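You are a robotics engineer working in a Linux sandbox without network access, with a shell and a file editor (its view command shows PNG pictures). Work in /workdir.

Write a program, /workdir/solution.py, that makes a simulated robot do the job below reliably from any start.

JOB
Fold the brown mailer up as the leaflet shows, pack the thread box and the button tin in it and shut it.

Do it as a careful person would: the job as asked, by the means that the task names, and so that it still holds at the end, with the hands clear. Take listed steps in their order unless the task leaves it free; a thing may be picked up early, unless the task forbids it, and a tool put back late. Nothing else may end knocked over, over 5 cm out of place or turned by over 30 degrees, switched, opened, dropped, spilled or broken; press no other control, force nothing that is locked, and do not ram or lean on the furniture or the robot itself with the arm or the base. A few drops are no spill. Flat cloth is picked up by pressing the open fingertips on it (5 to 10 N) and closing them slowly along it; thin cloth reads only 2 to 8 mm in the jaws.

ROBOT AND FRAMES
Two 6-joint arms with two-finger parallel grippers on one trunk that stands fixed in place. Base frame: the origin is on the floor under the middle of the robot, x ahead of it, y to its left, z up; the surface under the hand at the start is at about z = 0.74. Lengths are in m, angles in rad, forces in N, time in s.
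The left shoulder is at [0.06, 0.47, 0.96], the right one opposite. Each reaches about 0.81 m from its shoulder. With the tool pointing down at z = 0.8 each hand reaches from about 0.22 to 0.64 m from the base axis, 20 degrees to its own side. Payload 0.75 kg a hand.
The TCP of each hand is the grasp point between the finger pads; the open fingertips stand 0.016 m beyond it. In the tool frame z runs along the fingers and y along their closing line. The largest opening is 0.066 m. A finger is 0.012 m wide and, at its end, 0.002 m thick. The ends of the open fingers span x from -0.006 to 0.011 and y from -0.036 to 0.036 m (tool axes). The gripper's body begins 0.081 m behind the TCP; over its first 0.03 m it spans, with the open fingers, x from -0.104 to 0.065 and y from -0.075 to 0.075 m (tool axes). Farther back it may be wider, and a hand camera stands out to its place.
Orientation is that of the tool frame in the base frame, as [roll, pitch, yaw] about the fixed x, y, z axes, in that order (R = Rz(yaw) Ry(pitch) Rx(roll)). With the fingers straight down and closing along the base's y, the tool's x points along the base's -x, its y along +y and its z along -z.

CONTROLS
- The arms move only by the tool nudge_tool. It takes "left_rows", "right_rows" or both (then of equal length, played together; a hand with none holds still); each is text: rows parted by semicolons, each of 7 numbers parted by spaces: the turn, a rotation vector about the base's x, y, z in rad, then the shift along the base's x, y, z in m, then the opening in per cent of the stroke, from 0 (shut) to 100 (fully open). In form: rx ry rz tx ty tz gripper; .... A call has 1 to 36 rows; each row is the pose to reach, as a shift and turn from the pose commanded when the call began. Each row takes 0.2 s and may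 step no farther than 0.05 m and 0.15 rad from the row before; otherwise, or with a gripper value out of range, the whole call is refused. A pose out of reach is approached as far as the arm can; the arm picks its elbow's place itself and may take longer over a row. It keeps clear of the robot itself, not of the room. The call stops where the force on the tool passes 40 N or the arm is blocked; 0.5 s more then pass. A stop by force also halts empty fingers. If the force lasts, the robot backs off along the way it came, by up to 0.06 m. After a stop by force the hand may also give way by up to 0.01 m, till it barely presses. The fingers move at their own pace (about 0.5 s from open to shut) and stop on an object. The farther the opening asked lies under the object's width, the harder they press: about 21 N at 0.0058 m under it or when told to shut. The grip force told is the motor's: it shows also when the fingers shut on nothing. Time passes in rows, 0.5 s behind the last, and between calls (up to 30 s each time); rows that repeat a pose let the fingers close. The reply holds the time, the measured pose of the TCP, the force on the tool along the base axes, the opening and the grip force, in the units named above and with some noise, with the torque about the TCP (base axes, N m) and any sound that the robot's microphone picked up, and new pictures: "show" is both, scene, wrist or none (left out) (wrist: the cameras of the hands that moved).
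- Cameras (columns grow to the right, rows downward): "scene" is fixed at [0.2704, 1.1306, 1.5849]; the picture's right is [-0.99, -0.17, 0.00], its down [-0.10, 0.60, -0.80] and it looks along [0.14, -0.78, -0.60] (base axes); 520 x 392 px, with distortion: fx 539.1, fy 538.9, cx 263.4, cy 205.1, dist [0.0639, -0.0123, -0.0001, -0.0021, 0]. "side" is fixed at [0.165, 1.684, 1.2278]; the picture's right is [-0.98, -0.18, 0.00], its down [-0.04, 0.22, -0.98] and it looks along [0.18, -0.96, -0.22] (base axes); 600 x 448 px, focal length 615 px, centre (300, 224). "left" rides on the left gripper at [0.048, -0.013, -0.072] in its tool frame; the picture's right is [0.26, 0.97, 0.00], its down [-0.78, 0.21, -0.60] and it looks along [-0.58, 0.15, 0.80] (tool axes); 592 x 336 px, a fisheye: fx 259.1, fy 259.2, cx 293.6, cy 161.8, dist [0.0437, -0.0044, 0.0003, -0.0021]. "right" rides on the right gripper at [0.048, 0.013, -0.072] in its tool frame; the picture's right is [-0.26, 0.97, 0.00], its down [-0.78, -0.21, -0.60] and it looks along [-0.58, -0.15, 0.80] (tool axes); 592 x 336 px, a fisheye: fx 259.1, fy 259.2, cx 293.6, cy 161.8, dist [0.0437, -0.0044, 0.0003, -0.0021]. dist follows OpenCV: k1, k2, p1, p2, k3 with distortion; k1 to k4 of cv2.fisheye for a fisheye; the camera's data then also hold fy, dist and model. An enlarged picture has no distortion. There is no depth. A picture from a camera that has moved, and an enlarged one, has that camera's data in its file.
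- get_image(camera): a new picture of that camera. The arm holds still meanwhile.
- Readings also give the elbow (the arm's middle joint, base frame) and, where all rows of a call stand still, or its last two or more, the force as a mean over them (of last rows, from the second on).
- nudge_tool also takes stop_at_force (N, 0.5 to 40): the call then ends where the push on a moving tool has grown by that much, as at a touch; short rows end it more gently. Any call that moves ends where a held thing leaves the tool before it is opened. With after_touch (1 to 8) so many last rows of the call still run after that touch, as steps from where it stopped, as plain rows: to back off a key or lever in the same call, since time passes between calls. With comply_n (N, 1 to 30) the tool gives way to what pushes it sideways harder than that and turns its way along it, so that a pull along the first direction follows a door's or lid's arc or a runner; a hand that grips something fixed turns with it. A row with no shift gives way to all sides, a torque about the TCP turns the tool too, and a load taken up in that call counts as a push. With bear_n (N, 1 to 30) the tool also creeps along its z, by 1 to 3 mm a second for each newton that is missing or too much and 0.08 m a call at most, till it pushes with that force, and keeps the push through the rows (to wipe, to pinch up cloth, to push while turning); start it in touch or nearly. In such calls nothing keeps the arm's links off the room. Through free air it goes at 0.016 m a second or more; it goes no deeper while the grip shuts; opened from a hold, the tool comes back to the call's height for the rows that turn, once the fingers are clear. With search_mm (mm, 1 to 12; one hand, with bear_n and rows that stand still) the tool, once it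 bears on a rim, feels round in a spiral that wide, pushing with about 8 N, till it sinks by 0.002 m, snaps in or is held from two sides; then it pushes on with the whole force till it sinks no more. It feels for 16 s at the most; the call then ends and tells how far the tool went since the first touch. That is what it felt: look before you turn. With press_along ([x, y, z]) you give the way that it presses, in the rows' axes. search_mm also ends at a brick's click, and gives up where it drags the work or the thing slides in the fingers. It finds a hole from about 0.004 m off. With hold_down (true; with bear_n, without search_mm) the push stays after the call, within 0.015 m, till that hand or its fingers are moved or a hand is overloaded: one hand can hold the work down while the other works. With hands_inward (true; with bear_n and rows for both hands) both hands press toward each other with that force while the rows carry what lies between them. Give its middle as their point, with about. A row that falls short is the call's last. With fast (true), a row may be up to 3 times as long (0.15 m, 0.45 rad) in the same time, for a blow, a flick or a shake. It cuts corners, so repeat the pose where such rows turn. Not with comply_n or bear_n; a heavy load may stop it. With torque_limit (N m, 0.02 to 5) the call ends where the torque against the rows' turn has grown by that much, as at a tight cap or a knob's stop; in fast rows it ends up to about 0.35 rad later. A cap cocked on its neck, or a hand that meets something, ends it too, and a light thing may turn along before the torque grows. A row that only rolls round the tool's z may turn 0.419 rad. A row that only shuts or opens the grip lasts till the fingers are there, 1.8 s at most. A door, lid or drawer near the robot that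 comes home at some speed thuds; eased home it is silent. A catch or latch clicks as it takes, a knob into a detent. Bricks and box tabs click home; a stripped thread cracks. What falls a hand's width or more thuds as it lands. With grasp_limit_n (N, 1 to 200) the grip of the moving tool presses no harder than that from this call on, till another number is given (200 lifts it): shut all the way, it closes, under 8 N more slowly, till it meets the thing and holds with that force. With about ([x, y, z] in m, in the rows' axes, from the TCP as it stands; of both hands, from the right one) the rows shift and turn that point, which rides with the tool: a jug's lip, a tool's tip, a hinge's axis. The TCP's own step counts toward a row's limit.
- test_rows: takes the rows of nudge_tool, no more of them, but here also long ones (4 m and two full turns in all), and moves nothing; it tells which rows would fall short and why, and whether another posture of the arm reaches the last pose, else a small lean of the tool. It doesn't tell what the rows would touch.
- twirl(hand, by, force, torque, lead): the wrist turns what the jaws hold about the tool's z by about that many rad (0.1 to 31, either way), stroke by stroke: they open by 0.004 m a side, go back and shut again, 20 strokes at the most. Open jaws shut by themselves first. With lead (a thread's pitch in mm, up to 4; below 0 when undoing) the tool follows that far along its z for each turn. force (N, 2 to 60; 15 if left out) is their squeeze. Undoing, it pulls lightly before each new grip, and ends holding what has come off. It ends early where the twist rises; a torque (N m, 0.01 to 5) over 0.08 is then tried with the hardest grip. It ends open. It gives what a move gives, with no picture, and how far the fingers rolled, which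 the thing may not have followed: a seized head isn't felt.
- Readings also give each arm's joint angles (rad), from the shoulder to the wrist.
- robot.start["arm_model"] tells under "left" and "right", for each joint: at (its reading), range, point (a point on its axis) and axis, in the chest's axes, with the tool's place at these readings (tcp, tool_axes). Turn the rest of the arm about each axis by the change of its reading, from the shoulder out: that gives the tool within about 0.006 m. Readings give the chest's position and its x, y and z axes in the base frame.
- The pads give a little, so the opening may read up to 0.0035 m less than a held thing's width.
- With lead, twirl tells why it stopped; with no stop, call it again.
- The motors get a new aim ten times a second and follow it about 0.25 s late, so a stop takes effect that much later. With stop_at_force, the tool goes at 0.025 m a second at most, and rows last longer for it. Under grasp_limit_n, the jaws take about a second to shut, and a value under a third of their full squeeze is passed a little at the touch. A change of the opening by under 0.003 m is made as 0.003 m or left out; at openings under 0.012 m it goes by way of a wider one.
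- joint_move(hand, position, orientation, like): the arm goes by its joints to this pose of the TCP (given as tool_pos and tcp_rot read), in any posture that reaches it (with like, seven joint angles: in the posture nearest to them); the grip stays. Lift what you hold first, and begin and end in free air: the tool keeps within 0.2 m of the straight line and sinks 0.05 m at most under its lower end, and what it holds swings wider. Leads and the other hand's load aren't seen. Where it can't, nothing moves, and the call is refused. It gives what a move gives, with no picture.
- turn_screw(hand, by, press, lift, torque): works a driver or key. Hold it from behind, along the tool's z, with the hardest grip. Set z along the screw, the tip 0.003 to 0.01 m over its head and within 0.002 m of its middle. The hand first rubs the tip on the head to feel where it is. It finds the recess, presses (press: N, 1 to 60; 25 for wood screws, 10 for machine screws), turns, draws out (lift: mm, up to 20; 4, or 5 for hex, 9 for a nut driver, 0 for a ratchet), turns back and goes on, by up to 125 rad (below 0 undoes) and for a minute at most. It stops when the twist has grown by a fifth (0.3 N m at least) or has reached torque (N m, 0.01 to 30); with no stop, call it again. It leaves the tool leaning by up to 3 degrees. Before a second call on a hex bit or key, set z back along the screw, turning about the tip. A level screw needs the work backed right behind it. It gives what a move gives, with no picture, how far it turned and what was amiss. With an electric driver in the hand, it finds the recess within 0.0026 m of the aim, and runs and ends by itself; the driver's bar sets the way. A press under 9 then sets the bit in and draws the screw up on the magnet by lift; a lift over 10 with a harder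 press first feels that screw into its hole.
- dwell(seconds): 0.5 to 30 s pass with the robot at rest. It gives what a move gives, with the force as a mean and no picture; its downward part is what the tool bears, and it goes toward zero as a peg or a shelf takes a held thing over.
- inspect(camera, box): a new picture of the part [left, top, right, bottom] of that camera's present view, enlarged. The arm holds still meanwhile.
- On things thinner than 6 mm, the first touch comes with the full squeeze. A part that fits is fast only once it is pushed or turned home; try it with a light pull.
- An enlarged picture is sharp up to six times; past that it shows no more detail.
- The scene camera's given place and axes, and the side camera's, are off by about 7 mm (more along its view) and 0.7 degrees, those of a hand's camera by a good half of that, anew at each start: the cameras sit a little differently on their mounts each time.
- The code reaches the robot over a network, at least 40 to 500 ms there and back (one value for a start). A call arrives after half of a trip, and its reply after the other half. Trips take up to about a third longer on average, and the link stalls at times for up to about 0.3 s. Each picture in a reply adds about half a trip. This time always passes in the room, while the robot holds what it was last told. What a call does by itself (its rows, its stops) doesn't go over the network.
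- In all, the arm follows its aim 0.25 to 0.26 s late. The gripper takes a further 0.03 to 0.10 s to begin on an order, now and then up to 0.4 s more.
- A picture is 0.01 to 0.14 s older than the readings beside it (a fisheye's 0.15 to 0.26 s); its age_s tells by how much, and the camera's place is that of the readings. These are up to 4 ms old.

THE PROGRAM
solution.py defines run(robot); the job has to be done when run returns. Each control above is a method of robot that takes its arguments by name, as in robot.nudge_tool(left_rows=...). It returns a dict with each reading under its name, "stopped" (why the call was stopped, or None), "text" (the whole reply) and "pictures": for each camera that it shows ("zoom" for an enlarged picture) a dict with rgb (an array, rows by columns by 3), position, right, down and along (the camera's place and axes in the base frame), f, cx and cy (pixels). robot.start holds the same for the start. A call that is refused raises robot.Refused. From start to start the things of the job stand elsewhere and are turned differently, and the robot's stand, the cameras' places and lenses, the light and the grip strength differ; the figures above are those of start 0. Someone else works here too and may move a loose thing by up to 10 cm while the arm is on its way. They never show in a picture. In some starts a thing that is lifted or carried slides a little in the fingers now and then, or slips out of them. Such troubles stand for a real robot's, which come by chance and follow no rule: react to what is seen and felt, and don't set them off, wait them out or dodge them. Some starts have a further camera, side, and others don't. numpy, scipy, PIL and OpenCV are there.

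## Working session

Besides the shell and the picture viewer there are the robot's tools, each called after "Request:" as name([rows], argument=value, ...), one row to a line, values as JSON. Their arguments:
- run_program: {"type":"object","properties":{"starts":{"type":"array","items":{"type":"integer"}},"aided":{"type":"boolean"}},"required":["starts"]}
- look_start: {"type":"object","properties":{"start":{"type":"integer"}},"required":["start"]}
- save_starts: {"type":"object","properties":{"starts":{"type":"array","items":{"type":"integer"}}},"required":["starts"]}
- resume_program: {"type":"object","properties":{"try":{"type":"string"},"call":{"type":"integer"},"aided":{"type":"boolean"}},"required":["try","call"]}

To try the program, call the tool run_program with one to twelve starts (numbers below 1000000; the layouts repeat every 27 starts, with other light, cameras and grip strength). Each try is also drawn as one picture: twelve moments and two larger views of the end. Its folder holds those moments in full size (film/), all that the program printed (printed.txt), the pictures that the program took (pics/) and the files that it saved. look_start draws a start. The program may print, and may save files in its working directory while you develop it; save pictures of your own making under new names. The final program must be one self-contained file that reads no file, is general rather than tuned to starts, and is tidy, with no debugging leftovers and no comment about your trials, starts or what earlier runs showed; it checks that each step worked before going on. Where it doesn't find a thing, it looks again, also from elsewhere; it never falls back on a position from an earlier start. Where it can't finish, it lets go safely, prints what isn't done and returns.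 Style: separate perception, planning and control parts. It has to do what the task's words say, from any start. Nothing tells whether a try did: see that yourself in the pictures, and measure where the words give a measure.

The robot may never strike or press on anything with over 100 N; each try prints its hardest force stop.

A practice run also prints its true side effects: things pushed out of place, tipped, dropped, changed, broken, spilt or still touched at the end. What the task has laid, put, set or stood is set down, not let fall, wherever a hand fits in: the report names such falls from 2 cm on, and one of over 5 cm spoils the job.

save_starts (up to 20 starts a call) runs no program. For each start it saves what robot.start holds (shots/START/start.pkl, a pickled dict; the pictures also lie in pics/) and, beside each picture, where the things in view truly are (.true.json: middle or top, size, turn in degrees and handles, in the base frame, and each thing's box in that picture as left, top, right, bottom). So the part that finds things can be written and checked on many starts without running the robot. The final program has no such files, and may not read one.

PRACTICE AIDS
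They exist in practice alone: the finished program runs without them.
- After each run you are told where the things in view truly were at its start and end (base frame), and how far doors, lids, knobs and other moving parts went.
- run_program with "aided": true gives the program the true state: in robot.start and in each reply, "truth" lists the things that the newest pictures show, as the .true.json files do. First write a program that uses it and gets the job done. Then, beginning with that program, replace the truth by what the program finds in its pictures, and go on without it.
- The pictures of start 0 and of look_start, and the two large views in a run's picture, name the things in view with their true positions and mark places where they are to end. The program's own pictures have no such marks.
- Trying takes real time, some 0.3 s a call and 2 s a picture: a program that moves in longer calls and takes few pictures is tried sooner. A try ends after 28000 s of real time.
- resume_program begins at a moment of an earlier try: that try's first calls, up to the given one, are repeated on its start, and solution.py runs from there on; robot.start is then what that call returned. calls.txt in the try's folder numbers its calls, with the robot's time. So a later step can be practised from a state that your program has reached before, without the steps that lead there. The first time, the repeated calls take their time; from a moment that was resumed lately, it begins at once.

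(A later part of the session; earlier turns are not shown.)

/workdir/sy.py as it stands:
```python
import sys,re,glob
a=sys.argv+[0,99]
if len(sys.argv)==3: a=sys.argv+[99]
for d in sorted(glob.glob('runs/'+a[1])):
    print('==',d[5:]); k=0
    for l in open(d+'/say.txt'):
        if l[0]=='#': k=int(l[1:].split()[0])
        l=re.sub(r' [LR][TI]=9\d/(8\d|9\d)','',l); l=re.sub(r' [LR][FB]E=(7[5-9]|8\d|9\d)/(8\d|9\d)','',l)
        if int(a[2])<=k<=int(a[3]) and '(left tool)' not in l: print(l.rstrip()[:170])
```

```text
truly, parts that move: brown mailer front wall turns from 90 (shut) to 0 (open) degrees: 0 at the start, 0 to 143.5 on the way, 88.8 at the end; brown mailer left front ear turns from 90 (shut) to 0 (open) degrees: -0 at the start, -14.7 to 164.9 on the way, 94.5 at the end; brown mailer left outer wall turns from 90 (shut) to 0 (open) degrees: -0 at the start, -0 to 3.9 on the way, 0.8 at the end; brown mailer left wall top turns from 90 (shut) to 0 (open) degrees: -0 at the start, -0.1 to 0.5 on the way, 0.5 at the end; brown mailer back wall turns from 90 (shut) to 0 (open) degrees: -0 at the start, -0 to 150.5 on the way, 88.9 at the end; brown mailer left back ear turns from 90 (shut) to 0 (open) degrees: 0 at the start, -36.9 to 157.7 on the way, 89.8 at the end; brown mailer left inner wall turns from 90 (shut) to 0 (open) degrees: -0 at the start, -0 to 0.3 on the way, 0.3 at the end; brown mailer right inner wall turns from 90 (shut) to 0 (open) degrees: -0 at the start, -0 to 110.3 on the way, 86.1 at the end
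step 10 FAILURE Failure the mailer is not to be made out experiment:2262 go:2254 carry_out:2101 recover:2237 recover:1961 observe:1855

start 272: the program ran to its end; ended at 974 s after 531 calls; force stops 0; side effects: none; picture: runs/086_start272/film.png
truly, at the start (base frame, m): brown mailer middle [0.368, 0.034, 0.741], turned -104.0 degrees; thread box middle [0.501, -0.337, 0.753], turned -111.0 degrees; brown mailer inside top [0.372, 0.033, 0.743], turned -104.0 degrees; button tin middle [0.419, -0.311, 0.752], turned -97.0 degrees; brown mailer right inner wall middle [0.325, -0.143, 0.741], turned to -0.0 degrees (shut 90.0, open 0.0); goods tray middle [0.462, -0.325, 0.746], turned -107.0 degrees; brown mailer right wall top middle [0.332, -0.112, 0.741], turned to -0.0 degrees (shut 90.0, open 0.0); brown mailer front wall middle [0.29, 0.053, 0.741], turned to 0.0 degrees (shut 90.0, open 0.0); brown mailer right back ear middle [0.42, -0.089, 0.741], turned to 0.0 degrees (shut 90.0, open 0.0); brown mailer right outer wall middle [0.34, -0.08, 0.741], turned to -0.0 degrees (shut 90.0, open 0.0); brown mailer back wall middle [0.447, 0.015, 0.741], turned to -0.0 degrees (shut 90.0, open 0.0); brown mailer left outer wall middle [0.396, 0.149, 0.741], turned to -0.0 degrees (shut 90.0, open 0.0); brown mailer left front ear middle [0.316, 0.157, 0.741], turned to -0.0 degrees (shut 90.0, open 0.0); brown mailer right lid wing middle [0.501, -0.1, 0.741], turned to 0.0 degrees (shut 90.0, open 0.0); brown mailer right front ear middle [0.265, -0.051, 0.741], turned to -0.0 degrees (shut 90.0, open 0.0); brown mailer left back ear middle [0.471, 0.12, 0.741], turned to 0.0 degrees (shut 90.0, open 0.0)
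truly, at the end (base frame, m): brown mailer middle [0.347, 0.082, 0.741], turned -87.0 degrees; thread box middle [0.351, 0.13, 0.752], turned 174.0 degrees; brown mailer inside top [0.351, 0.082, 0.743], turned -87.0 degrees; button tin middle [0.352, 0.062, 0.751], turned -94.0 degrees; brown mailer left wall top middle [0.342, 0.167, 0.8], turned to 93.0 degrees (shut 90.0, open 0.0); brown mailer left outer wall middle [0.342, 0.17, 0.771], turned to 89.5 degrees (shut 90.0, open 0.0); brown mailer left lid wing middle [0.344, 0.159, 0.777], turned to 89.0 degrees (shut 90.0, open 0.0); brown mailer left inner wall middle [0.342, 0.163, 0.771], turned to 86.3 degrees (shut 90.0, open 0.0); brown mailer left back ear middle [0.37, 0.168, 0.769], turned to 89.5 degrees (shut 90.0, open 0.0); goods tray middle [0.462, -0.325, 0.746], turned -107.0 degrees; brown mailer left front ear middle [0.313, 0.165, 0.77], turned to 89.4 degrees (shut 90.0, open 0.0); brown mailer lid middle [0.347, 0.082, 0.798], turned to 91.4 degrees (shut 90.0, open 0.0); brown mailer back wall middle [0.397, 0.085, 0.771], turned to 91.3 degrees (shut 90.0, open 0.0); brown mailer front wall middle [0.295, 0.079, 0.771], turned to 89.1 degrees (shut 90.0, open 0.0); brown mailer tuck flap middle [0.298, 0.079, 0.77], turned to 88.2 degrees (shut 90.0, open 0.0); brown mailer right wall top middle [0.351, -0.003, 0.801], turned to 83.6 degrees (shut 90.0, open 0.0)
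truly, parts that move: brown mailer right inner wall turns from 90 (shut) to 0 (open) degrees: -0 at the start, -0 to 110.1 on the way, 95.6 at the end; brown mailer right wall top turns from 90 (shut) to 0 (open) degrees: -0 at the start, -0 to 98.2 on the way, 83.6 at the end; brown mailer front wall turns from 90 (shut) to 0 (open) degrees: 0 at the start, 0 to 145.1 on the way, 89.1 at the end; brown mailer right back ear turns from 90 (shut) to 0 (open) degrees: 0 at the start, -35.2 to 156.8 on the way, 89.5 at the end; brown mailer right outer wall turns from 90 (shut) to 0 (open) degrees: -0 at the start, -0 to 90.4 on the way, 89.6 at the end; brown mailer back wall turns from 90 (shut) to 0 (open) degrees: -0 at the start, -0 to 150.2 on the way, 91.3 at the end; brown mailer left outer wall turns from 90 (shut) to 0 (open) degrees: -0 at the start, -0 to 90.5 on the way, 89.5 at the end; brown mailer left front ear turns from 90 (shut) to 0 (open) degrees: -0 at the start, -19.2 to 162.7 on the way, 89.4 at the end
step 20 DONE
```

```bash
cd /workdir && grep RECOVER runs/086*/say.txt | cut -c1-220; python3 sy.py 086_start269 9 11 | cut -c1-220 | tail -60
```

```text
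runs/086_start227/say.txt: RECOVER[353] the thread box slipped from the fingers pack:2020 put_in:1683 check_grip:1681
runs/086_start250/say.txt: RECOVER[75] stopped in row 1 (left hand): the force on the tool passed its limit at 40 N (the readings prise_front:1465 settle:1288 give_up:1219
runs/086_start266/say.txt: RECOVER[48] stopped in row 4 (left hand): the force on the tool passed its limit at 41 N (the readings prepare:1940 bring:1927 g:2246 drag:1416 move_together:1264 give_up:1219
runs/086_start269/say.txt: RECOVER[259] it did not hold
runs/086_start269/say.txt: RECOVER[297] the mailer is not to be made out prepare:1940 bring:1931 hold:1914 observe:1855
runs/086_start269/say.txt: RECOVER[373] the mailer is not to be made out prepare:1940 bring:1931 hold:1909 free_hands:1921 observe:1855
== 086_start269
#9 [287] t575 roll the right side in
 O[293] q0.56 (353 95 y-1) d(3 -1 0)
 O[295] q0.60 (353 95 y-1) d(3 -1 0)
 O[297] q0.53 (353 94 y-1) d(3 -2 0)
 RECOVER[297] the mailer is not to be made out prepare:1940 bring:1931 hold:1914 observe:1855
 O[304] q0.65 (356 95 y0) d(4 -1 -1)  front=78/? back=74/? RO=48/48
 O[308] q0.70 (356 95 y0) d(4 -1 -1)  front=78/85 back=74/74 RO=48/48
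 O[312] q0.63 (356 95 y0) d(4 -1 -1)  front=78/85 back=74/74 RO=48/48
 O[320] q0.55 (354 94 y-0) d(2 -1 -0)
 O[322] q0.68 (355 94 y-1) d(3 -1 -1)
 O[324] q0.60 (355 94 y-1) d(4 -2 -1)
 O[331] q0.57 (354 95 y-1) d(3 -1 -1)  back=90/89
 O[333] q0.70 (355 95 y-1) d(4 -1 -1)  back=90/89
 O[335] q0.60 (355 95 y-1) d(4 -1 -1)  back=90/89
  [344] heard click
 O[354] q0.66 (354 98 y-0) d(3 -2 -0)  RO=90/? RT=84/93
 O[356] q0.71 (355 99 y-1) d(4 -1 -1)  RO=90/90 RT=84/93
 O[358] q0.59 (355 99 y-1) d(4 -1 -1)  RO=90/90 RT=84/93
#10 [358] t725 raise the left side
 O[365] q0.56 (354 96 y1) d(4 -1 -0)  RT=84/93
 O[369] q0.61 (354 97 y0) d(4 -0 -1)  RT=84/93
 O[373] q0.50 (354 97 y0) d(4 -0 -1)  RT=84/93
 RECOVER[373] the mailer is not to be made out prepare:1940 bring:1931 hold:1909 free_hands:1921 observe:1855
 O[377] q0.56 (354 96 y1) d(4 -1 -0)  front=89/? back=90/? LO=0/? RT=84/93
 O[381] q0.61 (354 96 y0) d(4 -1 -1)  front=89/89 back=90/89 LO=0/? RT=84/93
 O[385] q0.50 (354 96 y0) d(4 -1 -1)  front=89/89 back=90/89 LO=0/1 RT=84/93
 O[389] q0.56 (352 96 y0) d(2 -1 -1)  LT=-5/0 RT=84/93
 O[393] q0.62 (353 96 y0) d(3 -1 -1)  RT=84/93
 O[397] q0.50 (354 96 y0) d(4 -1 -1)  RT=84/93
FAILURE Failure the mailer is not to be made out experiment:2262 go:2254 carry_out:2101 recover:2237 recover:1961 observe:1855
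```

View /workdir/runs/086_start269/film.png

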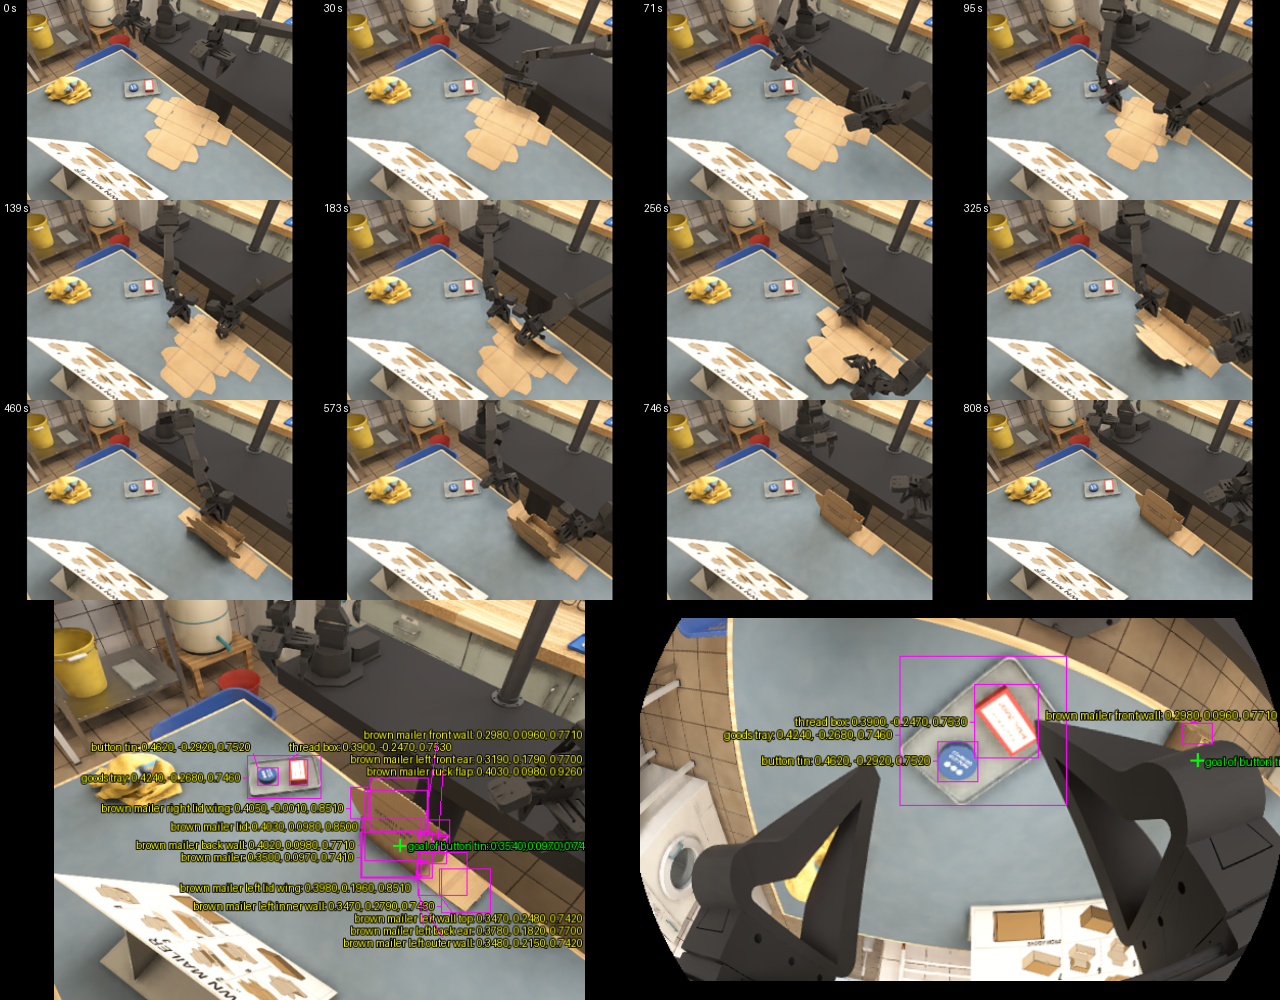

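```bash
cd /workdir && cat src/g_job.py
```

```text
# ---------------------------------------------------------------- the job

# `changed` names the creases and goods to look at after `act`, `place` numbers one of the
# work places, and `needs` holds the earlier steps that are checked again before another try.
Step = namedtuple("Step", "purpose act changed done place holder hold_kind needs", defaults=(None, None, None, ()))


def linked(*steps):
    """The steps, with the last one depending on the others."""
    return [*steps[:-1], steps[-1]._replace(needs=steps[:-1])]


class Job:
    """Decides what to do next from what it sees, and checks each step."""

    def __init__(self, robot):
        self.arms = Arms(robot)
        self.mailer = Mailer(None)
        self.skills = Skills(self.arms, self.mailer)
        self.goods = [Good("thread box", (80, 46, 18), "red", False), Good("button tin", (53, 53, 17), "blue", True)]
        self.places, self.table_edge = None, None
        self.holder, self.hold_kind = None, None

    # Looking

    def survey(self):
        """Find the blank, and calibrate arms and cameras on it."""
        arms, mailer = self.arms, self.mailer
        for side, hand in arms.hands.items():
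            found = find_mount(Picture(arms.robot.start["pictures"][side]), hand.mount)
            if found is not None:
                hand.seen_mount, hand.mount_weight = found
            hand.mount = hand.seen_mount
            arms.anchor(hand)
        arms.play({hand: hand.swing([hand.joints_for(rest_pose(hand))]) for hand in arms.hands.values()})
        for _ in range(3):
            before = arms.look_over_scene()
            pictures = [before] + [arms.look(hand) for hand in arms.hands.values()]
            mailer.frame = search_blank(pictures, (0.35, 0.1), 0.25, np.radians(np.arange(-60, 61, 4)))
            self.table_edge = self.table_edge or mailer.frame[0, 3] - 0.1
            views = {hand: self.view_blank(hand) for hand in arms.hands.values()}
            if min(map(len, views.values())) >= 3 and not blank_has_moved(before, arms.look_over_scene(), mailer):
                mailer.frame = calibrate(views, mailer.frame)
                self.places = work_places(self.table_edge, mailer.frame[2, 3])
                return
        raise Failure("the flat mailer is not to be seen")

    def view_blank(self, hand):
        """A hand's views of the blank from several postures."""
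        views, frame = [], self.mailer.frame
        for tip in survey_poses(hand, frame):
            with suppress(Failure):
                self.skills.travel(hand, tip)
            picture = self.arms.look(hand)
            yaws = rotvec(frame[:3, :3])[2] + np.radians(np.arange(-9, 10, 3))
            fit = fit_blank(picture, search_blank([picture], frame[:2, 3], 0.05, yaws))
            if fit is not None:
                views.append((hand.joints.copy(), *fit))
        self.skills.park(hand)
        return views

    def observe(self, *changed):
        """Measure the mailer's place, and the named creases and goods, with the free hands' cameras.
        While in doubt, look again from elsewhere."""
        if all(hand is self.holder or len(hand.load) for hand in self.arms.hands.values()):
            self.release()
        hands = [hand for hand in self.arms.hands.values() if hand is not self.holder and not len(hand.load)]
        pictures = []
        for enough, *tips in zip((GOOD_FIT, GOOD_FIT, LEAST_FIT), *(watch_poses(hand, self.mailer) for hand in hands)):
            for hand, tip in zip(hands, tips):
                self.skills.travel(hand, tip, 66)
            pictures += [self.arms.look(hand).cut_off(self.table_edge) for hand in hands]
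            if self.measure(pictures, changed, enough):
                break
        else:
            raise Failure("the mailer is not to be made out")
        for good in self.goods:
            if good.name in changed:
                self.note(good, pictures)

    def measure(self, pictures, changed, enough):
        seen, fit = track(pictures, self.mailer, changed)
        if fit > enough:
            self.mailer.frame, self.mailer.angles, self.mailer.fixed = seen.frame, seen.angles, seen.fixed
        return fit > enough

    def note(self, good, pictures):
        """Note where the pictures show a good; returns the share of its outline that they show."""
        frame, share = max((locate(picture, good, self.table_edge) for picture in pictures), key=lambda fit: fit[1])
        good.frame = frame if share > 0.3 else None
        return share

    def sees(self, good):
        return self.note(good, [self.arms.look(self.arms.right)]) > 0.6

    def find(self, good):
        """Look for a good where it was last seen or where the scene camera shows it, then all over the table."""
        guesses = good.frame, locate(self.arms.look_over_scene(), good, self.table_edge)[0]
        for spot in [frame[:3, 3] for frame in guesses if frame is not None] + search_spots(self.mailer):
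            for _ in range(2):
                self.skills.travel(self.arms.right, look_down_pose(self.arms.right, spot), 66)
                if self.sees(good) or self.is_packed(good):
                    return
                if good.frame is None:
                    break
                spot = good.frame[:3, 3]
        raise Failure(f"the {good.name} is not to be found")

    def place_in_mailer(self, good):
        return np.full(3, np.inf) if good.frame is None else apply(inverse(self.mailer.frame), good.frame[:3, 3]) / MM

    def is_packed(self, good):
        return (np.abs(self.place_in_mailer(good)[:2]) < (36, 66)).all()

    # Holding and placing the mailer

    def release(self):
        if self.holder is not None:
            hand, self.holder = self.holder, None
            self.skills.let_go(hand)

    def take_hold(self, hand, kind):
        self.release()
        getattr(self.skills, f"hold_{kind}")(hand)
        self.holder, self.hold_kind = hand, kind

    def hold(self, hand, kind, place=None):
        """Take hold of the mailer, slide it to the place if one is given, and check it."""
        if (self.holder, self.hold_kind) != (hand, kind):
            self.free_hands()
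            self.take_hold(hand, kind)
        if place is not None:
            self.skills.slide(hand, place)
        expected = self.mailer.frame
        self.observe()
        if not lies_at(self.mailer, expected, 0.014, 8):
            self.free_hands()

    def free_hands(self):
        if self.holder is not None:
            self.release()
            self.observe()

    def bring(self, place, hand):
        """Move the mailer to a place, with this hand if it can."""
        if self.mailer.angles["front"] < 60:
            self.free_hands()
            self.skills.drag(place)
            self.observe()
        else:
            hands = [hand for hand in (hand, self.arms.other(hand)) if not len(hand.load)]
            self.hold(*choose_slide(hands, self.mailer, place), place)

    def prepare(self, place, holder, kind, exactly=False):
        """Have the mailer lie at a place, held by that hand in that way."""
        if exactly and not lies_at(self.mailer, place, 0.008, 3):
            self.bring(place, holder or self.arms.left)
        for _ in range(6):
            held = (self.holder, self.hold_kind) == (holder, kind)
            if not lies_at(self.mailer, place, 0.02, 8) or (kind == "front" and not held):
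                self.bring(place, holder or self.arms.left)
            elif holder is None:
                return self.free_hands()
            elif not held:
                self.hold(holder, kind)
            else:
                return
        raise Failure("the mailer does not stay in its place")

    def withdraw(self):
        """Draw both hands back, the one that holds the mailer last."""
        hands, self.holder = sorted(self.arms.hands.values(), key=lambda hand: hand is self.holder), None
        for hand in hands:
            self.skills.withdraw(hand)

    def recover(self, changed):
        """After a try that went wrong, draw both hands back and see how things stand."""
        self.withdraw()
        try:
            self.observe(*changed, "front", "back")
        except Failure:
            self.observe(*changed, *CREASES)

    # Steps

    def lift_back(self):
        self.skills.slip_under_lid(self.arms.left)
        self.take_hold(self.arms.right, "floor")
        self.skills.lift_back(self.arms.left)

    def raise_side(self, hand):
        if self.mailer.angles[f"{hand.side} wing"] > 3.5 and "back" in self.mailer.fixed:
            self.skills.lay_wing_back(hand)
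        self.skills.raise_side(hand)

    def roll_side(self, hand):
        """Roll a side in till its tab clicks. It can only do so while the back wall stands upright."""
        arms, skills, other = self.arms, self.skills, self.arms.other(hand)
        if self.mailer.angles["back"] < 86:
            skills.nudge_back(hand)
            self.observe("back")
            if self.mailer.angles["back"] < 83:
                self.hold(other, "ear")
        clicks, panels = arms.clicks, [f"{hand.side} {panel}" for panel in ("outer", "top", "inner")]
        (skills.catch_side if self.mailer.is_rolled(hand.side) else skills.push_side_over)(hand)
        self.mailer.angles.update(zip(panels, (52, 45, 66)))  # where the side springs back to unless it holds
        clamp = [partial(skills.squeeze_side, hand), partial(skills.stroke_side, hand), partial(arms.wait, 2)]
        again = [partial(skills.loosen_side, hand), *clamp]
        by_ear = [self.release, partial(self.take_hold, other, "ear")]
        try:
            for move in clamp + ([] if self.holder and self.hold_kind == "ear" else by_ear) + 2 * again:
                move()
                if arms.clicks > clicks:
                    skills.let_go(hand)
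                    return skills.press_side(hand)
        finally:
            if arms.clicks == clicks:
                skills.loosen_side(hand, leave=True)

    def fetch(self, good):
        """Pick a good up; if the mailer stands too near it, the other hand takes that aside meanwhile."""
        hand = self.arms.right
        if max(grasp_ease(hand, self.mailer, grasp) for grasp in grasps_of(good)) < 0.08:
            self.hold(self.arms.left, "front", self.places[1])
        self.skills.travel(hand, shifted(choose_grasp(hand, good, self.mailer), 0.08 * UP), 66)
        if not self.sees(good):
            self.find(good)
        self.skills.pick_up(hand, good)
        if self.holder is not None:
            self.skills.travel(hand, shifted(hand.goal, [0, -0.1, 0.03]))
            self.skills.slide(self.holder, self.places[2])

    def pack(self, good):
        hand = self.arms.right
        if not len(hand.load):
            self.find(good)
            if self.is_packed(good):
                return
            self.fetch(good)
        self.observe()
        self.skills.put_in(hand, good)

    def fold_wing(self, hand):
        self.skills.fold_wing(hand)
        self.release()  # only the other hand's camera sees this wing

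    def shut_lid(self):
        self.skills.park(self.arms.right)
        self.skills.shut_lid(self.arms.left)

    def press_lid(self):
        hand = self.arms.left
        self.skills.travel(hand, shifted(on_lid(self.mailer, self.mailer.angles["lid"], 5)[0], 0.02 * UP), 66)
        self.skills.press_lid(hand)

    def steps(self):
        """The job in the leaflet's order."""
        left, right, skills, (box, tin) = self.arms.left, self.arms.right, self.skills, self.goods

        def stands(name, least):
            return self.mailer.angles[name] > least

        def fold(purpose, act, changed, least, *setting):
            return Step(purpose, act, changed, partial(stands, changed[0], least), *setting)

        def ears(hand, holder):
            return [fold(f"fold the {hand.side} {end} ear in", partial(skills.fold_ear, hand, end),
                         [f"{hand.side} {end} ear", "back"], 55, 1, holder, "front") for end in ("back", "front")]

        def side(hand, holder, place):
            outer = f"{hand.side} outer"
            return linked(fold(f"raise the {hand.side} side", partial(self.raise_side, hand), [outer],
                               30, place, holder, "front"),
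                          Step(f"roll the {hand.side} side in", partial(self.roll_side, hand), [outer],
                               lambda: outer in self.mailer.fixed, 2, holder, "front"))

        def pack(good):
            return Step(f"pack the {good.name}", partial(self.pack, good), [good.name], lambda: self.is_packed(good), 2)

        def flap(name, act, least, holder):  # the flaps of a lid that is half way down have gone in
            return Step(f"fold the {name} in", act, [name], lambda: stands(name, least) or stands("lid", 35),
                        2, holder, "side")

        *flaps, shut = linked(flap("left wing", partial(self.fold_wing, left), 82, right),
                              flap("tuck", partial(skills.fold_tuck, right), 45, left),
                              flap("right wing", partial(self.fold_wing, right), 82, left),
                              fold("shut the lid", self.shut_lid, ["lid"], 66, 2))
        return [
            *linked(fold("prise the front wall up", partial(skills.prise_front, left), ["front"], 10, 0, right, "flat"),
                    fold("fold the front wall", partial(skills.fold_front, left), ["front"], 66, 0, right, "flat")),
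            *linked(fold("lift the back wall", self.lift_back, ["back", "left wing"], 28, 1, right, "front"),
                    fold("fold the back wall", partial(skills.fold_back, left), ["back", "lid"], 72, 1, right, "flat")),
            *ears(left, right),
            *ears(right, left),
            *side(right, left, 1),
            *side(left, right, 2),
            *linked(pack(box), Step(f"make room for the {tin.name}", partial(skills.push_left, right), [box.name],
                                    lambda: 33 < self.place_in_mailer(box)[1] < 66, 2)),
            pack(tin),
            *flaps,
            *linked(shut, fold("press the lid home", self.press_lid, ["lid"], 84)),
        ]

    def carry_out(self, step):
        """Try a step till it is seen to be done."""
        trouble = "it did not hold"
        for attempt in range(4):
            if step.done():
                return
            try:
                for earlier in step.needs if attempt else ():
                    self.carry_out(earlier)
                if step.place is not None:
                    self.prepare(self.places[step.place], step.holder, step.hold_kind, attempt > 0)
                step.act()
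                self.observe(*step.changed)
            except Failure as failure:
                trouble = failure
            else:
                if step.done():
                    return
            self.recover([name for each in (step, *step.needs) for name in each.changed])
        if not step.done():
            raise Failure(trouble)

    def clear_hands(self):
        """Set down what is carried, let go and get the hands clear."""
        self.withdraw()
        for hand in self.arms.hands.values():
            with suppress(Failure):
                if len(hand.load):
                    self.skills.put_back(hand)
                self.skills.park(hand)


def run(robot):
    job = Job(robot)
    steps = job.steps()
    try:
        job.survey()
        job.observe()
        while steps:
            job.carry_out(steps[0])
            steps.pop(0)
        print("The mailer is folded, packed and shut.")
    except Exception as trouble:  # whatever went wrong, the hands have to let go
        print(f"Stopped: {trouble}. Not done: {'; '.join(step.purpose for step in steps)}.")
    job.clear_hands()
```

```bash
cd /workdir && cat src/c_perception.py; cat trk1.py
```

```text
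# ---------------------------------------------------------------- perception

class Picture:
    """A camera picture with its lens; `frame` is the best known pose of the camera."""

    def __init__(self, data, frame=None):
        self.rgb = cv2.GaussianBlur(np.asarray(data["rgb"], np.float32), (0, 0), 0.6)
        self.told = pose(np.array([data["right"], data["down"], data["along"]], float).T, data["position"])
        self.told[:3, :3] = Rotation.from_matrix(self.told[:3, :3]).as_matrix()
        self.frame = self.told if frame is None else frame
        self.focal = np.array([data["f"], data.get("fy", data["f"])])
        self.centre = np.array([data["cx"], data["cy"]])
        self.model, self.dist = data.get("model"), data.get("dist")
        self.bright = self.rgb.max(2)
        self.shade = np.log(self.rgb.mean(2) + 20)
        self.warmth = self.rgb[..., 0] - self.rgb[..., 2]
        overexposed = np.clip((self.rgb[..., :2].min(2) - 232) / 18, 0, 1)  # where card looks pale yellow
        # The tint is 0 on the bluish table, about 0.2 on white and 0.55 on card.
        self.tint = np.log((self.rgb[..., 0] + 5) / (self.rgb[..., 2] + 5)) * (1 + 1.5 * overexposed)
        self.tint -= np.percentile(self.tint[self.bright >= min(70, self.bright.mean())], 15)
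        self.card = np.clip((self.tint - 0.33) / 0.1, -1, 1)
        self.hidden, self.off_table = np.zeros((2, *self.card.shape), np.uint8)

    def hide(self, parts):
        """Disregard the dark pixels on and around these convex parts of the robot."""
        near = np.zeros_like(self.hidden)
        for part in parts:
            pixels = self.project(part[(part - self.frame[:3, 3]) @ self.frame[:3, 2] > 0])
            if len(pixels):
                cv2.fillConvexPoly(near, cv2.convexHull(pixels.astype(np.int32)), 1)
        around = cv2.dilate(near, np.ones((25, 25))) & (self.card < 0.9)
        self.hidden |= cv2.dilate((near | around) & (self.bright < 105), np.ones((7, 7)))
        self.card *= 1 - self.hidden

    def cut_off(self, table_edge):
        """Trust no card colour this side of the table's edge: its rim and the floor may be brown as well."""
        corners = np.array([(0, -0.7, 0), (0, 0.9, 0), (-0.5, 0.9, 0), (-0.5, -0.7, 0)]) + (table_edge, 0, TABLE_Z)
        ring = np.linspace(corners, np.roll(corners, -1, 0), 60, axis=1).reshape(-1, 3)
        cv2.fillPoly(self.off_table, [self.project(ring).astype(np.int32)], 1)
        self.card = np.where(self.off_table, np.minimum(self.card, 0), self.card)
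        return self

    def lens(self, points):
        """Pixels of points given in the camera's axes."""
        d = self.dist
        if self.model == "fisheye":
            radius = np.maximum(np.linalg.norm(points[..., :2], axis=-1), 1e-9)
            angle = np.minimum(np.arctan2(radius, points[..., 2]), 1.5)
            a2 = angle ** 2
            bent = angle * (1 + a2 * (d[0] + a2 * (d[1] + a2 * (d[2] + a2 * d[3]))))
            xy = points[..., :2] * (bent / radius)[..., None]
        else:
            xy = np.clip(points[..., :2] / np.maximum(points[..., 2:], 1e-3), -1.5, 1.5)
            if d is not None:
                x, y, r2 = xy[..., 0], xy[..., 1], (xy ** 2).sum(-1)
                k = 1 + r2 * (d[0] + r2 * (d[1] + r2 * d[4]))
                xy = np.stack([x * k + 2 * d[2] * x * y + d[3] * (r2 + 2 * x * x),
                               y * k + d[2] * (r2 + 2 * y * y) + 2 * d[3] * x * y], -1)
        return xy * self.focal + self.centre

    def project(self, points):
        return self.lens(apply(inverse(self.frame), points))

    def shows(self, pixels, border=3):
        height, width = self.bright.shape
        within = (pixels > border).all(-1) & (pixels < np.array([width, height]) - 1 - border).all(-1)
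        if self.model == "fisheye":
            within &= np.linalg.norm(pixels - self.centre, axis=-1) < 0.485 * width
        return within


def sample(image, pixels):
    return map_coordinates(image, [pixels[..., 1], pixels[..., 0]], order=1, mode="nearest")


def image_normals(picture, view, points, tangents):
    """Pixels of points on an edge, seen through `view`, and the edge's normals there."""
    pixels = picture.lens(apply(view, points))
    along = unit(picture.lens(apply(view, points + 0.5 * MM * tangents)) - pixels)
    return pixels, np.stack([-along[:, 1], along[:, 0]], 1)


def peak_of(scores, steps):
    """Place and height of each row's highest score."""
    rows, k = np.arange(len(scores)), scores.argmax(1).clip(1, scores.shape[1] - 2)
    before, top, after = scores[rows, k - 1], scores[rows, k], scores[rows, k + 1]
    part = np.clip(0.5 * (before - after) / np.minimum(before - 2 * top + after, -1e-6), -1, 1)
    return steps[k] + part * (steps[1] - steps[0]), top * (before > 0) * (after > 0)


MOUNT_SPREAD = np.array([0.005] * 3 + [0.004] * 3)


def find_mount(picture, mount):
    """The hand camera's place on the tool, from the open fingers in its picture.
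    Returns the place and a square root of its information, or None."""
    points, tangents = finger_border()
    view = inverse(mount)
    pixels, normals = image_normals(picture, view, points, tangents)
    dark = np.minimum(picture.bright, 140)
    shifts = np.stack(np.meshgrid(*[np.arange(-36.0, 37)] * 2), -1).reshape(-1, 1, 2)
    target = pixels.copy()
    for finger in np.split(np.arange(len(points)), 2):
        at, out = pixels[finger] + shifts, 3 * normals[finger]
        target[finger] += shifts[(sample(dark, at + out) - sample(dark, at - out)).sum(1).argmax()]

    def seen(x):
        return picture.lens(apply(inverse(mount @ twist(x)), points))

    fit = least_squares(lambda x: np.r_[(seen(x) - target).ravel() / 4, x / MOUNT_SPREAD],
                        np.zeros(6), x_scale=MOUNT_SPREAD)
    for reach in (6, 3, 2):
        pixels, normals = image_normals(picture, inverse(mount @ twist(fit.x)), points, tangents)
        steps = np.arange(-reach, reach + 0.1, 0.25)
        line = pixels[:, None] + steps[:, None] * normals[:, None]
        offset, height = peak_of(sample(picture.bright, line + normals[:, None])
                                 - sample(picture.bright, line - normals[:, None]), steps)
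        good, target = height > 25, pixels + offset[:, None] * normals
        fit = least_squares(lambda x: np.r_[((seen(x) - target) * normals).sum(1)[good] / 1.2, x / MOUNT_SPREAD],
                            fit.x, x_scale=MOUNT_SPREAD, loss="soft_l1")
    if good.sum() < 55 or np.median(np.abs(fit.fun[:-6])) > 0.6:
        return None
    return mount @ twist(fit.x), np.linalg.cholesky(fit.jac.T @ fit.jac).T


BORDER, BORDER_NORMALS = blank_border()


def card_evidence(picture, points):
    pixels = picture.project(points)
    return sample(picture.card, pixels) * (sample(picture.bright, pixels) > 70) * picture.shows(pixels)


def search_blank(pictures, centre, reach, yaws):
    """Best place of the flat blank on the table near `centre`."""
    cell, half = 3 * MM, 0.29
    steps = np.arange(-reach - half, reach + half, cell)
    grid = np.stack([*np.meshgrid(centre[0] + steps, centre[1] + steps, indexing="ij"),
                     np.full((len(steps),) * 2, TABLE_Z + CARD)], -1)
    evidence = np.mean([card_evidence(p, grid) for p in pictures], axis=0).astype(np.float32)
    size, best = int(2 * half / cell), (-1.0, None)
    for yaw in yaws:
        pattern = np.zeros((size, size), np.float32)
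        for depth in (-14, -7, 7, 14):
            spots = (BORDER - depth * MM * BORDER_NORMALS) @ rot(UP * yaw).T
            np.add.at(pattern, tuple(np.round((spots[:, :2] + half) / cell).astype(int).T), np.sign(depth))
        scores = cv2.matchTemplate(evidence, pattern, cv2.TM_CCORR) / (4 * len(BORDER))
        i, j = np.unravel_index(scores.argmax(), scores.shape)
        if scores[i, j] > best[0]:
            best = scores[i, j], flat_pose(*grid[i, j, :2] + half, yaw, TABLE_Z + CARD / 2)
    return best[1]


def fit_blank(picture, mailer):
    """The camera's pose in the mailer's frame, from the flat blank's border.
    Returns the pose and its covariance (as a twist in the camera's axes), or None."""
    camera = inverse(mailer) @ picture.frame
    tangents = np.cross(BORDER_NORMALS, UP)
    for reach in (14, 9, 5, 3, 2):
        pixels, normals = image_normals(picture, inverse(camera), BORDER, tangents)
        outward = picture.lens(apply(inverse(camera), BORDER + MM * BORDER_NORMALS)) - pixels
        normals *= np.sign((outward * normals).sum(1))[:, None]
        offset, good = find_edges(picture, pixels, normals, reach)
        good &= picture.shows(pixels)
        if good.sum() < 50:
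            return None
        target = pixels + offset[:, None] * normals

        def misses(x):
            seen = picture.lens(apply(inverse(camera @ twist(x)), BORDER[good]))
            return ((seen - target[good]) * normals[good]).sum(1)

        fit = least_squares(misses, np.zeros(6), loss="cauchy", f_scale=max(0.5, reach / 6),
                            x_scale=[0.1] * 3 + [0.02] * 3)
        camera = camera @ twist(fit.x)
    if np.median(np.abs(fit.fun)) > 0.6:
        return None
    return camera, np.linalg.inv(fit.jac.T @ fit.jac + 1e-3 * np.eye(6))


def calibrate(views, blank):
    """Fit the arms' joint offsets, the cameras' mounts and the place of the blank to each hand's views,
    which are tuples of joint angles, the camera's pose and its covariance. Returns the place."""
    slack = np.diag(np.square([0.003] * 3 + [0.0008] * 3))
    weights = {hand: [np.linalg.cholesky(np.linalg.inv(view[2] + slack)).T for view in views[hand]] for hand in views}

    def place(x):
        return blank @ flat_pose(*x[24:])

    def misses(x):
        out = [x[24:] / [0.2, 0.2, 0.2, 0.003]]
        for hand, arm in zip(views, x[:24].reshape(2, 12)):
            out += [arm[:6] / [0.012, 0.012, 0.012, 0.04, 0.04, 0.04], hand.mount_weight @ arm[6:]]
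            for (joints, camera, _), weight in zip(views[hand], weights[hand]):
                tool = hand.kinematics.forward(joints + arm[:6])
                miss = inverse(place(x) @ camera) @ tool @ hand.seen_mount @ twist(arm[6:])
                out.append(weight @ np.r_[rotvec(miss[:3, :3]), miss[:3, 3]])
        return np.concatenate(out)

    fit = least_squares(misses, np.zeros(28), loss="soft_l1", f_scale=2.0, x_scale=0.01)
    for hand, arm in zip(views, fit.x[:24].reshape(2, 12)):
        hand.offsets, hand.mount = arm[:6], hand.seen_mount @ twist(arm[6:])
    return place(fit.x)


def blank_has_moved(before, after, mailer):
    """Whether two pictures of one fixed camera show the blank's border in different places."""
    points = apply(mailer.frame, np.vstack([BORDER + depth * MM * BORDER_NORMALS for depth in range(-30, 31, 3)]))
    return np.mean(card_evidence(before, points) * card_evidence(after, points) < -0.5) > 0.015


GOOD_FIT, LEAST_FIT = 0.72, 0.55  # the share of a silhouette that the pictures should and must bear out
FACES = RIM + np.array([-0.5, 0.5])[:, None, None] * CARD * UP  # the panels' rims on both faces of the card


def silhouette(picture, mailer):
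    """The pixels of the panels' rims on both faces, and the mask of what the mailer covers."""
    pixels = picture.project(mailer.points(FACES, RIM_PANEL))
    mask = np.zeros(picture.card.shape, np.uint8)
    for face in np.round(16 * pixels).astype(np.int32):
        for ring in np.split(face, np.flatnonzero(np.diff(RIM_PANEL)) + 1):
            cv2.fillPoly(mask, [ring], 1, shift=4)
    return pixels, mask


def overlap(pictures, mailer):
    """How many more pixels of card than of table the mailer would cover."""
    return sum(cv2.mean(picture.card, mask)[0] * cv2.countNonZero(mask)
               for picture in pictures for mask in silhouette(picture, mailer)[1:])


def match_overlap(pictures, mailer, changed, reach):
    """A coarse fit of the mailer's place, within `reach` mm, and of the changed creases."""
    axes = np.eye(3 + len(CREASES))
    creases = axes[[3 + CREASES.index(name) for name in changed]]

    def best(changes):
        return max(changes, key=lambda change: overlap(pictures, mailer.varied(change)) - 2 * np.abs(change).sum())

    shifts = np.arange(-(reach // 35), reach // 35 + 1) * 35
    change = best([x * axes[0] + y * axes[1] for x in shifts for y in shifts])
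    for step in (16, 8, 4, 2):
        for name, axis in zip(changed, creases) if step > 4 else ():
            others = change * (1 - axis)
            change = best([others] + [others + (angle - mailer.angles[name]) * axis for angle in range(0, 111, 10)])
        for _ in range(2):
            for axis in (axes[0], axes[1], axes[2] / 2, *creases):
                change = best([change, change - step * axis, change + step * axis])
    return mailer.varied(change)


def outer_edges(picture, mailer):
    """Where the mailer's silhouette is expected: points of the flat blank, their panels, pixels and outward normals."""
    pixels, mask = silhouette(picture, mailer)
    along = picture.project(mailer.points(FACES + 0.5 * MM * np.cross(RIM_NORMALS, UP), RIM_PANEL)) - pixels
    normals = unit(along[0, :, ::-1] * [-1, 1] + 1e-9)
    ahead, behind = (sample(mask, pixels.mean(0) + gap * normals) for gap in (4, -4))
    normals *= np.where(ahead < behind, 1, -1)[:, None]
    outer = (pixels * normals).sum(-1).argmax(0), np.arange(len(RIM))
    pixels = pixels[outer]
    free = picture.shows(pixels, 6) & (sample(picture.hidden | picture.off_table, pixels) == 0)
    free &= np.linalg.norm(along[0], axis=1) > 0.15
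    free &= np.all([sample(mask, pixels + gap * normals) == 0 for gap in (2, 4)], axis=0)
    free &= sample(mask, pixels - 2 * normals) > 0
    return FACES[outer][free], RIM_PANEL[free], pixels[free], normals[free]


def find_edges(picture, pixels, normals, reach):
    """How far along each normal card gives way to what lies behind it, and whether it does."""
    steps = np.arange(-reach, reach + 0.1, 0.5)
    line, n = pixels[:, None] + steps[:, None] * normals[:, None], normals[:, None]
    inside, outside = sample(picture.tint, line - 2.5 * n), sample(picture.tint, line + 2.5 * n)
    plausible = (inside > 0.33) & (outside < np.minimum(inside - 0.15, 0.35)) & (sample(picture.hidden, line) == 0)
    offset, height = peak_of((sample(picture.warmth, line - n) - sample(picture.warmth, line + n)) * plausible, steps)
    return offset, height > 7


def match_edges(pictures, mailer, changed):
    """A fine fit of the mailer to the card's edges in the pictures; each camera may be a little off its pose.
    Returns the mailer and the share of its silhouette that the pictures bear out."""
    creases = [20 if name in changed else 0.2 if name in mailer.fixed else 3 if abs(mailer.angles[name]) > 2 else 0.5
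               for name in CREASES]
    spread = np.r_[30, 30, 10, creases, np.tile([0.002] * 3 + [0.0006] * 3, len(pictures))]
    size, cameras = 3 + len(CREASES), [picture.frame for picture in pictures]

    def posed(x):
        for picture, camera, slack in zip(pictures, cameras, (x * spread)[size:].reshape(-1, 6)):
            picture.frame = camera @ twist(slack)
        return mailer.varied((x * spread)[:size])

    def misses(x):
        now = posed(x)
        return np.concatenate([((picture.project(now.points(flat, panels)) - target) * normals).sum(1) / 1.2
                               for picture, (flat, panels, target, normals) in zip(pictures, matches)])

    x = np.zeros(len(spread))
    for reach in (10, 7, 4, 3, 2):
        now, matches, shown = posed(x), [], 0
        for picture in pictures:
            flat, panels, pixels, normals = outer_edges(picture, now)
            offset, found = find_edges(picture, pixels, normals, reach)
            matches.append((flat[found], panels[found], (pixels + offset[:, None] * normals)[found], normals[found]))
            shown += len(found)
        miss = misses(x)
        slopes = np.array([misses(x + 0.001 * axis) - miss for axis in np.eye(len(x))]).T / 0.001
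        step = np.zeros(len(x))
        for _ in range(6):
            weighted = slopes.T / (1 + ((miss + slopes @ step) / max(0.7, reach / 4)) ** 2)
            step = -np.linalg.solve(weighted @ slopes + np.eye(len(x)), weighted @ miss + x)
        x += step
    borne_out = (np.abs(misses(x)) < 1.2).sum() / max(shown, 60)
    return posed(x * (np.arange(len(x)) < size)), borne_out


def flap_support(pictures, mailer, name, angle):
    """With a flap at that angle, how many more points of its rim are borne out by an edge in the pictures than not."""
    mailer = Mailer(mailer.frame, {**mailer.angles, name: angle})
    rim = RIM_CUT & (RIM_PANEL == list(PANELS).index(name))
    tangents = np.cross(RIM_NORMALS[rim], UP)
    points, ahead = (mailer.points(RIM[rim] + step * tangents, RIM_PANEL[rim]) for step in (0, MM))
    support = 0.0
    for picture in pictures:
        pixels, normals = image_normals(picture, inverse(picture.frame), points, (ahead - points) / MM)
        seen = picture.shows(pixels, 5) & (sample(picture.hidden, pixels) == 0)
        seen &= ~mailer.covers(points, picture.frame[:3, 3])
        line = pixels[seen, None] + np.arange(-3, 4)[:, None] * normals[seen, None]
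        contrast = np.ptp(sample(picture.shade, line), axis=1) * (sample(picture.card, line).max(1) > 0)
        support += np.clip((contrast - 0.11) / 0.05, -1, 1).sum()
    return support


def check_flap(pictures, mailer, name):
    """A flap's angle from its own edges, which also show inside the silhouette, and how sure that is."""
    support = partial(flap_support, pictures, mailer, name)
    angle = max(range(-30, 121, 3), key=support)
    if support(angle) < support(mailer.angles[name]) + 8:
        angle = mailer.angles[name]
    return angle, LEAST_FIT + max(support(angle), 1) / 70


def seek(pictures, mailer, changed):
    """A fit of the mailer, sought ever farther from what is expected, and how well the pictures bear it out."""
    changed = [name for name in CREASES if name in set(changed) - mailer.fixed]
    best = match_edges(pictures, mailer, changed)
    for reach in (0, 140):
        other = match_edges(pictures, match_overlap(pictures, mailer, changed, reach), changed)
        best = other if other[1] > best[1] + 0.02 else best
        if best[1] > GOOD_FIT:
            break
    mailer, fit = best
    for name in set(changed) & set(FLAPS) if mailer.angles["lid"] < 60 else ():
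        mailer.angles[name], sure = check_flap(pictures, mailer, name)
        fit = min(fit, sure)
    return mailer, fit


def track(pictures, mailer, changed):
    """The mailer as the pictures show it, and how well. A side that
    has been rolled in holds, unless they fit it clearly better sprung back."""
    best = seek(pictures, mailer, changed)
    for side in SIDES:
        if f"{side} outer" in set(changed) - mailer.fixed and mailer.is_rolled(side):
            held = seek(pictures, mailer.locked(side), changed)
            best = held if held[1] > best[1] - 0.1 else best
    return best


GOODS_Z = TABLE_Z + 0.003  # goods stand on the tray or on the mailer's floor
TABLE_SPOTS = np.array([(x, y, GOODS_Z) for x in np.arange(0.12, 0.68, 0.01) for y in np.arange(-0.55, 0.45, 0.01)])


def colour_patches(picture, colour):
    """For each red or blue patch, pixels along its convex border where the robot does not hide it."""
    red, green, blue = np.log(picture.rgb + 10).transpose(2, 0, 1)
    strength = {"red": (red - green - 0.8 * abs(green - blue)) / 4,
                "blue": blue - green - 0.5 * abs(green - red)}[colour]
    strength = cv2.GaussianBlur(strength - np.median(strength[picture.card < 0]), (0, 0), 0.8) * (picture.hidden == 0)
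    for least in (0.06, 0.12):  # glare makes a lid pale
        mask = cv2.morphologyEx((strength > least).astype(np.uint8), cv2.MORPH_CLOSE, np.ones((3, 3)))
        for contour in cv2.findContours(mask, cv2.RETR_EXTERNAL, cv2.CHAIN_APPROX_SIMPLE)[0]:
            hull = cv2.convexHull(contour)[:, 0]
            if cv2.contourArea(hull) > 150:
                drawn = cv2.polylines(np.zeros_like(mask), [hull], True, 1)
                border = np.argwhere(drawn > cv2.dilate(picture.hidden, np.ones((3, 3))))[::3, ::-1].astype(float)
                yield hull.mean(0), border[picture.shows(border)]


def locate(picture, good, table_edge):
    """Where a good lies flat on the table, and the share of its outline that is seen there."""
    def outline(place):
        return cv2.convexHull(picture.project(apply(flat_pose(*place, GOODS_Z), good.rims)).astype(np.float32))

    def misses(place, border):
        hull = outline(place)
        return np.array([cv2.pointPolygonTest(hull, tuple(pixel), True) for pixel in border])

    best, pixels = (None, 0.0), picture.project(TABLE_SPOTS)
    for middle, border in colour_patches(picture, good.colour):
        gaps = np.linalg.norm(pixels - middle, axis=1)
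        x, y, _ = TABLE_SPOTS[gaps.argmin()]
        if gaps.min() > 15 or len(border) < 10 or x < table_edge:
            continue
        for yaw in np.radians([1] if good.round else [1, 46, 91, 136]):
            place = (x, y, yaw)
            for scale in (5, 1):
                place = least_squares(misses, place, args=(border,), loss="cauchy", f_scale=scale, diff_step=1e-3,
                                      x_scale=(0.01, 0.01, 0.3), max_nfev=25).x
            share = 3.3 * (np.abs(misses(place, border)) < 2.5).sum() / cv2.arcLength(outline(place), True)
            best = max(best, (flat_pose(*place, GOODS_Z), share), key=lambda fit: fit[1])
    return best


# trk1.py RUN_startN:k ... : overlays of the tracker's result for single observations
from trk import *
ims=[]
for a in sys.argv[1:]:
    r,k=a.split(':'); o=obs('runs/'+r)[int(k)]; P=pics(o); M=Mailer(o['frame'],{n:o['angles'][n] for n in CREASES},o.get('fixed',())); m,q=track(P,M,o['changed'])
    print(a,o['call'],'q%.2f'%q,err(m,o['truth'])); ims+=[draw(p,m) for p in P]
sheet(ims,'v/a.png',min(3,len(ims)) if len(ims)!=4 else 2)
```

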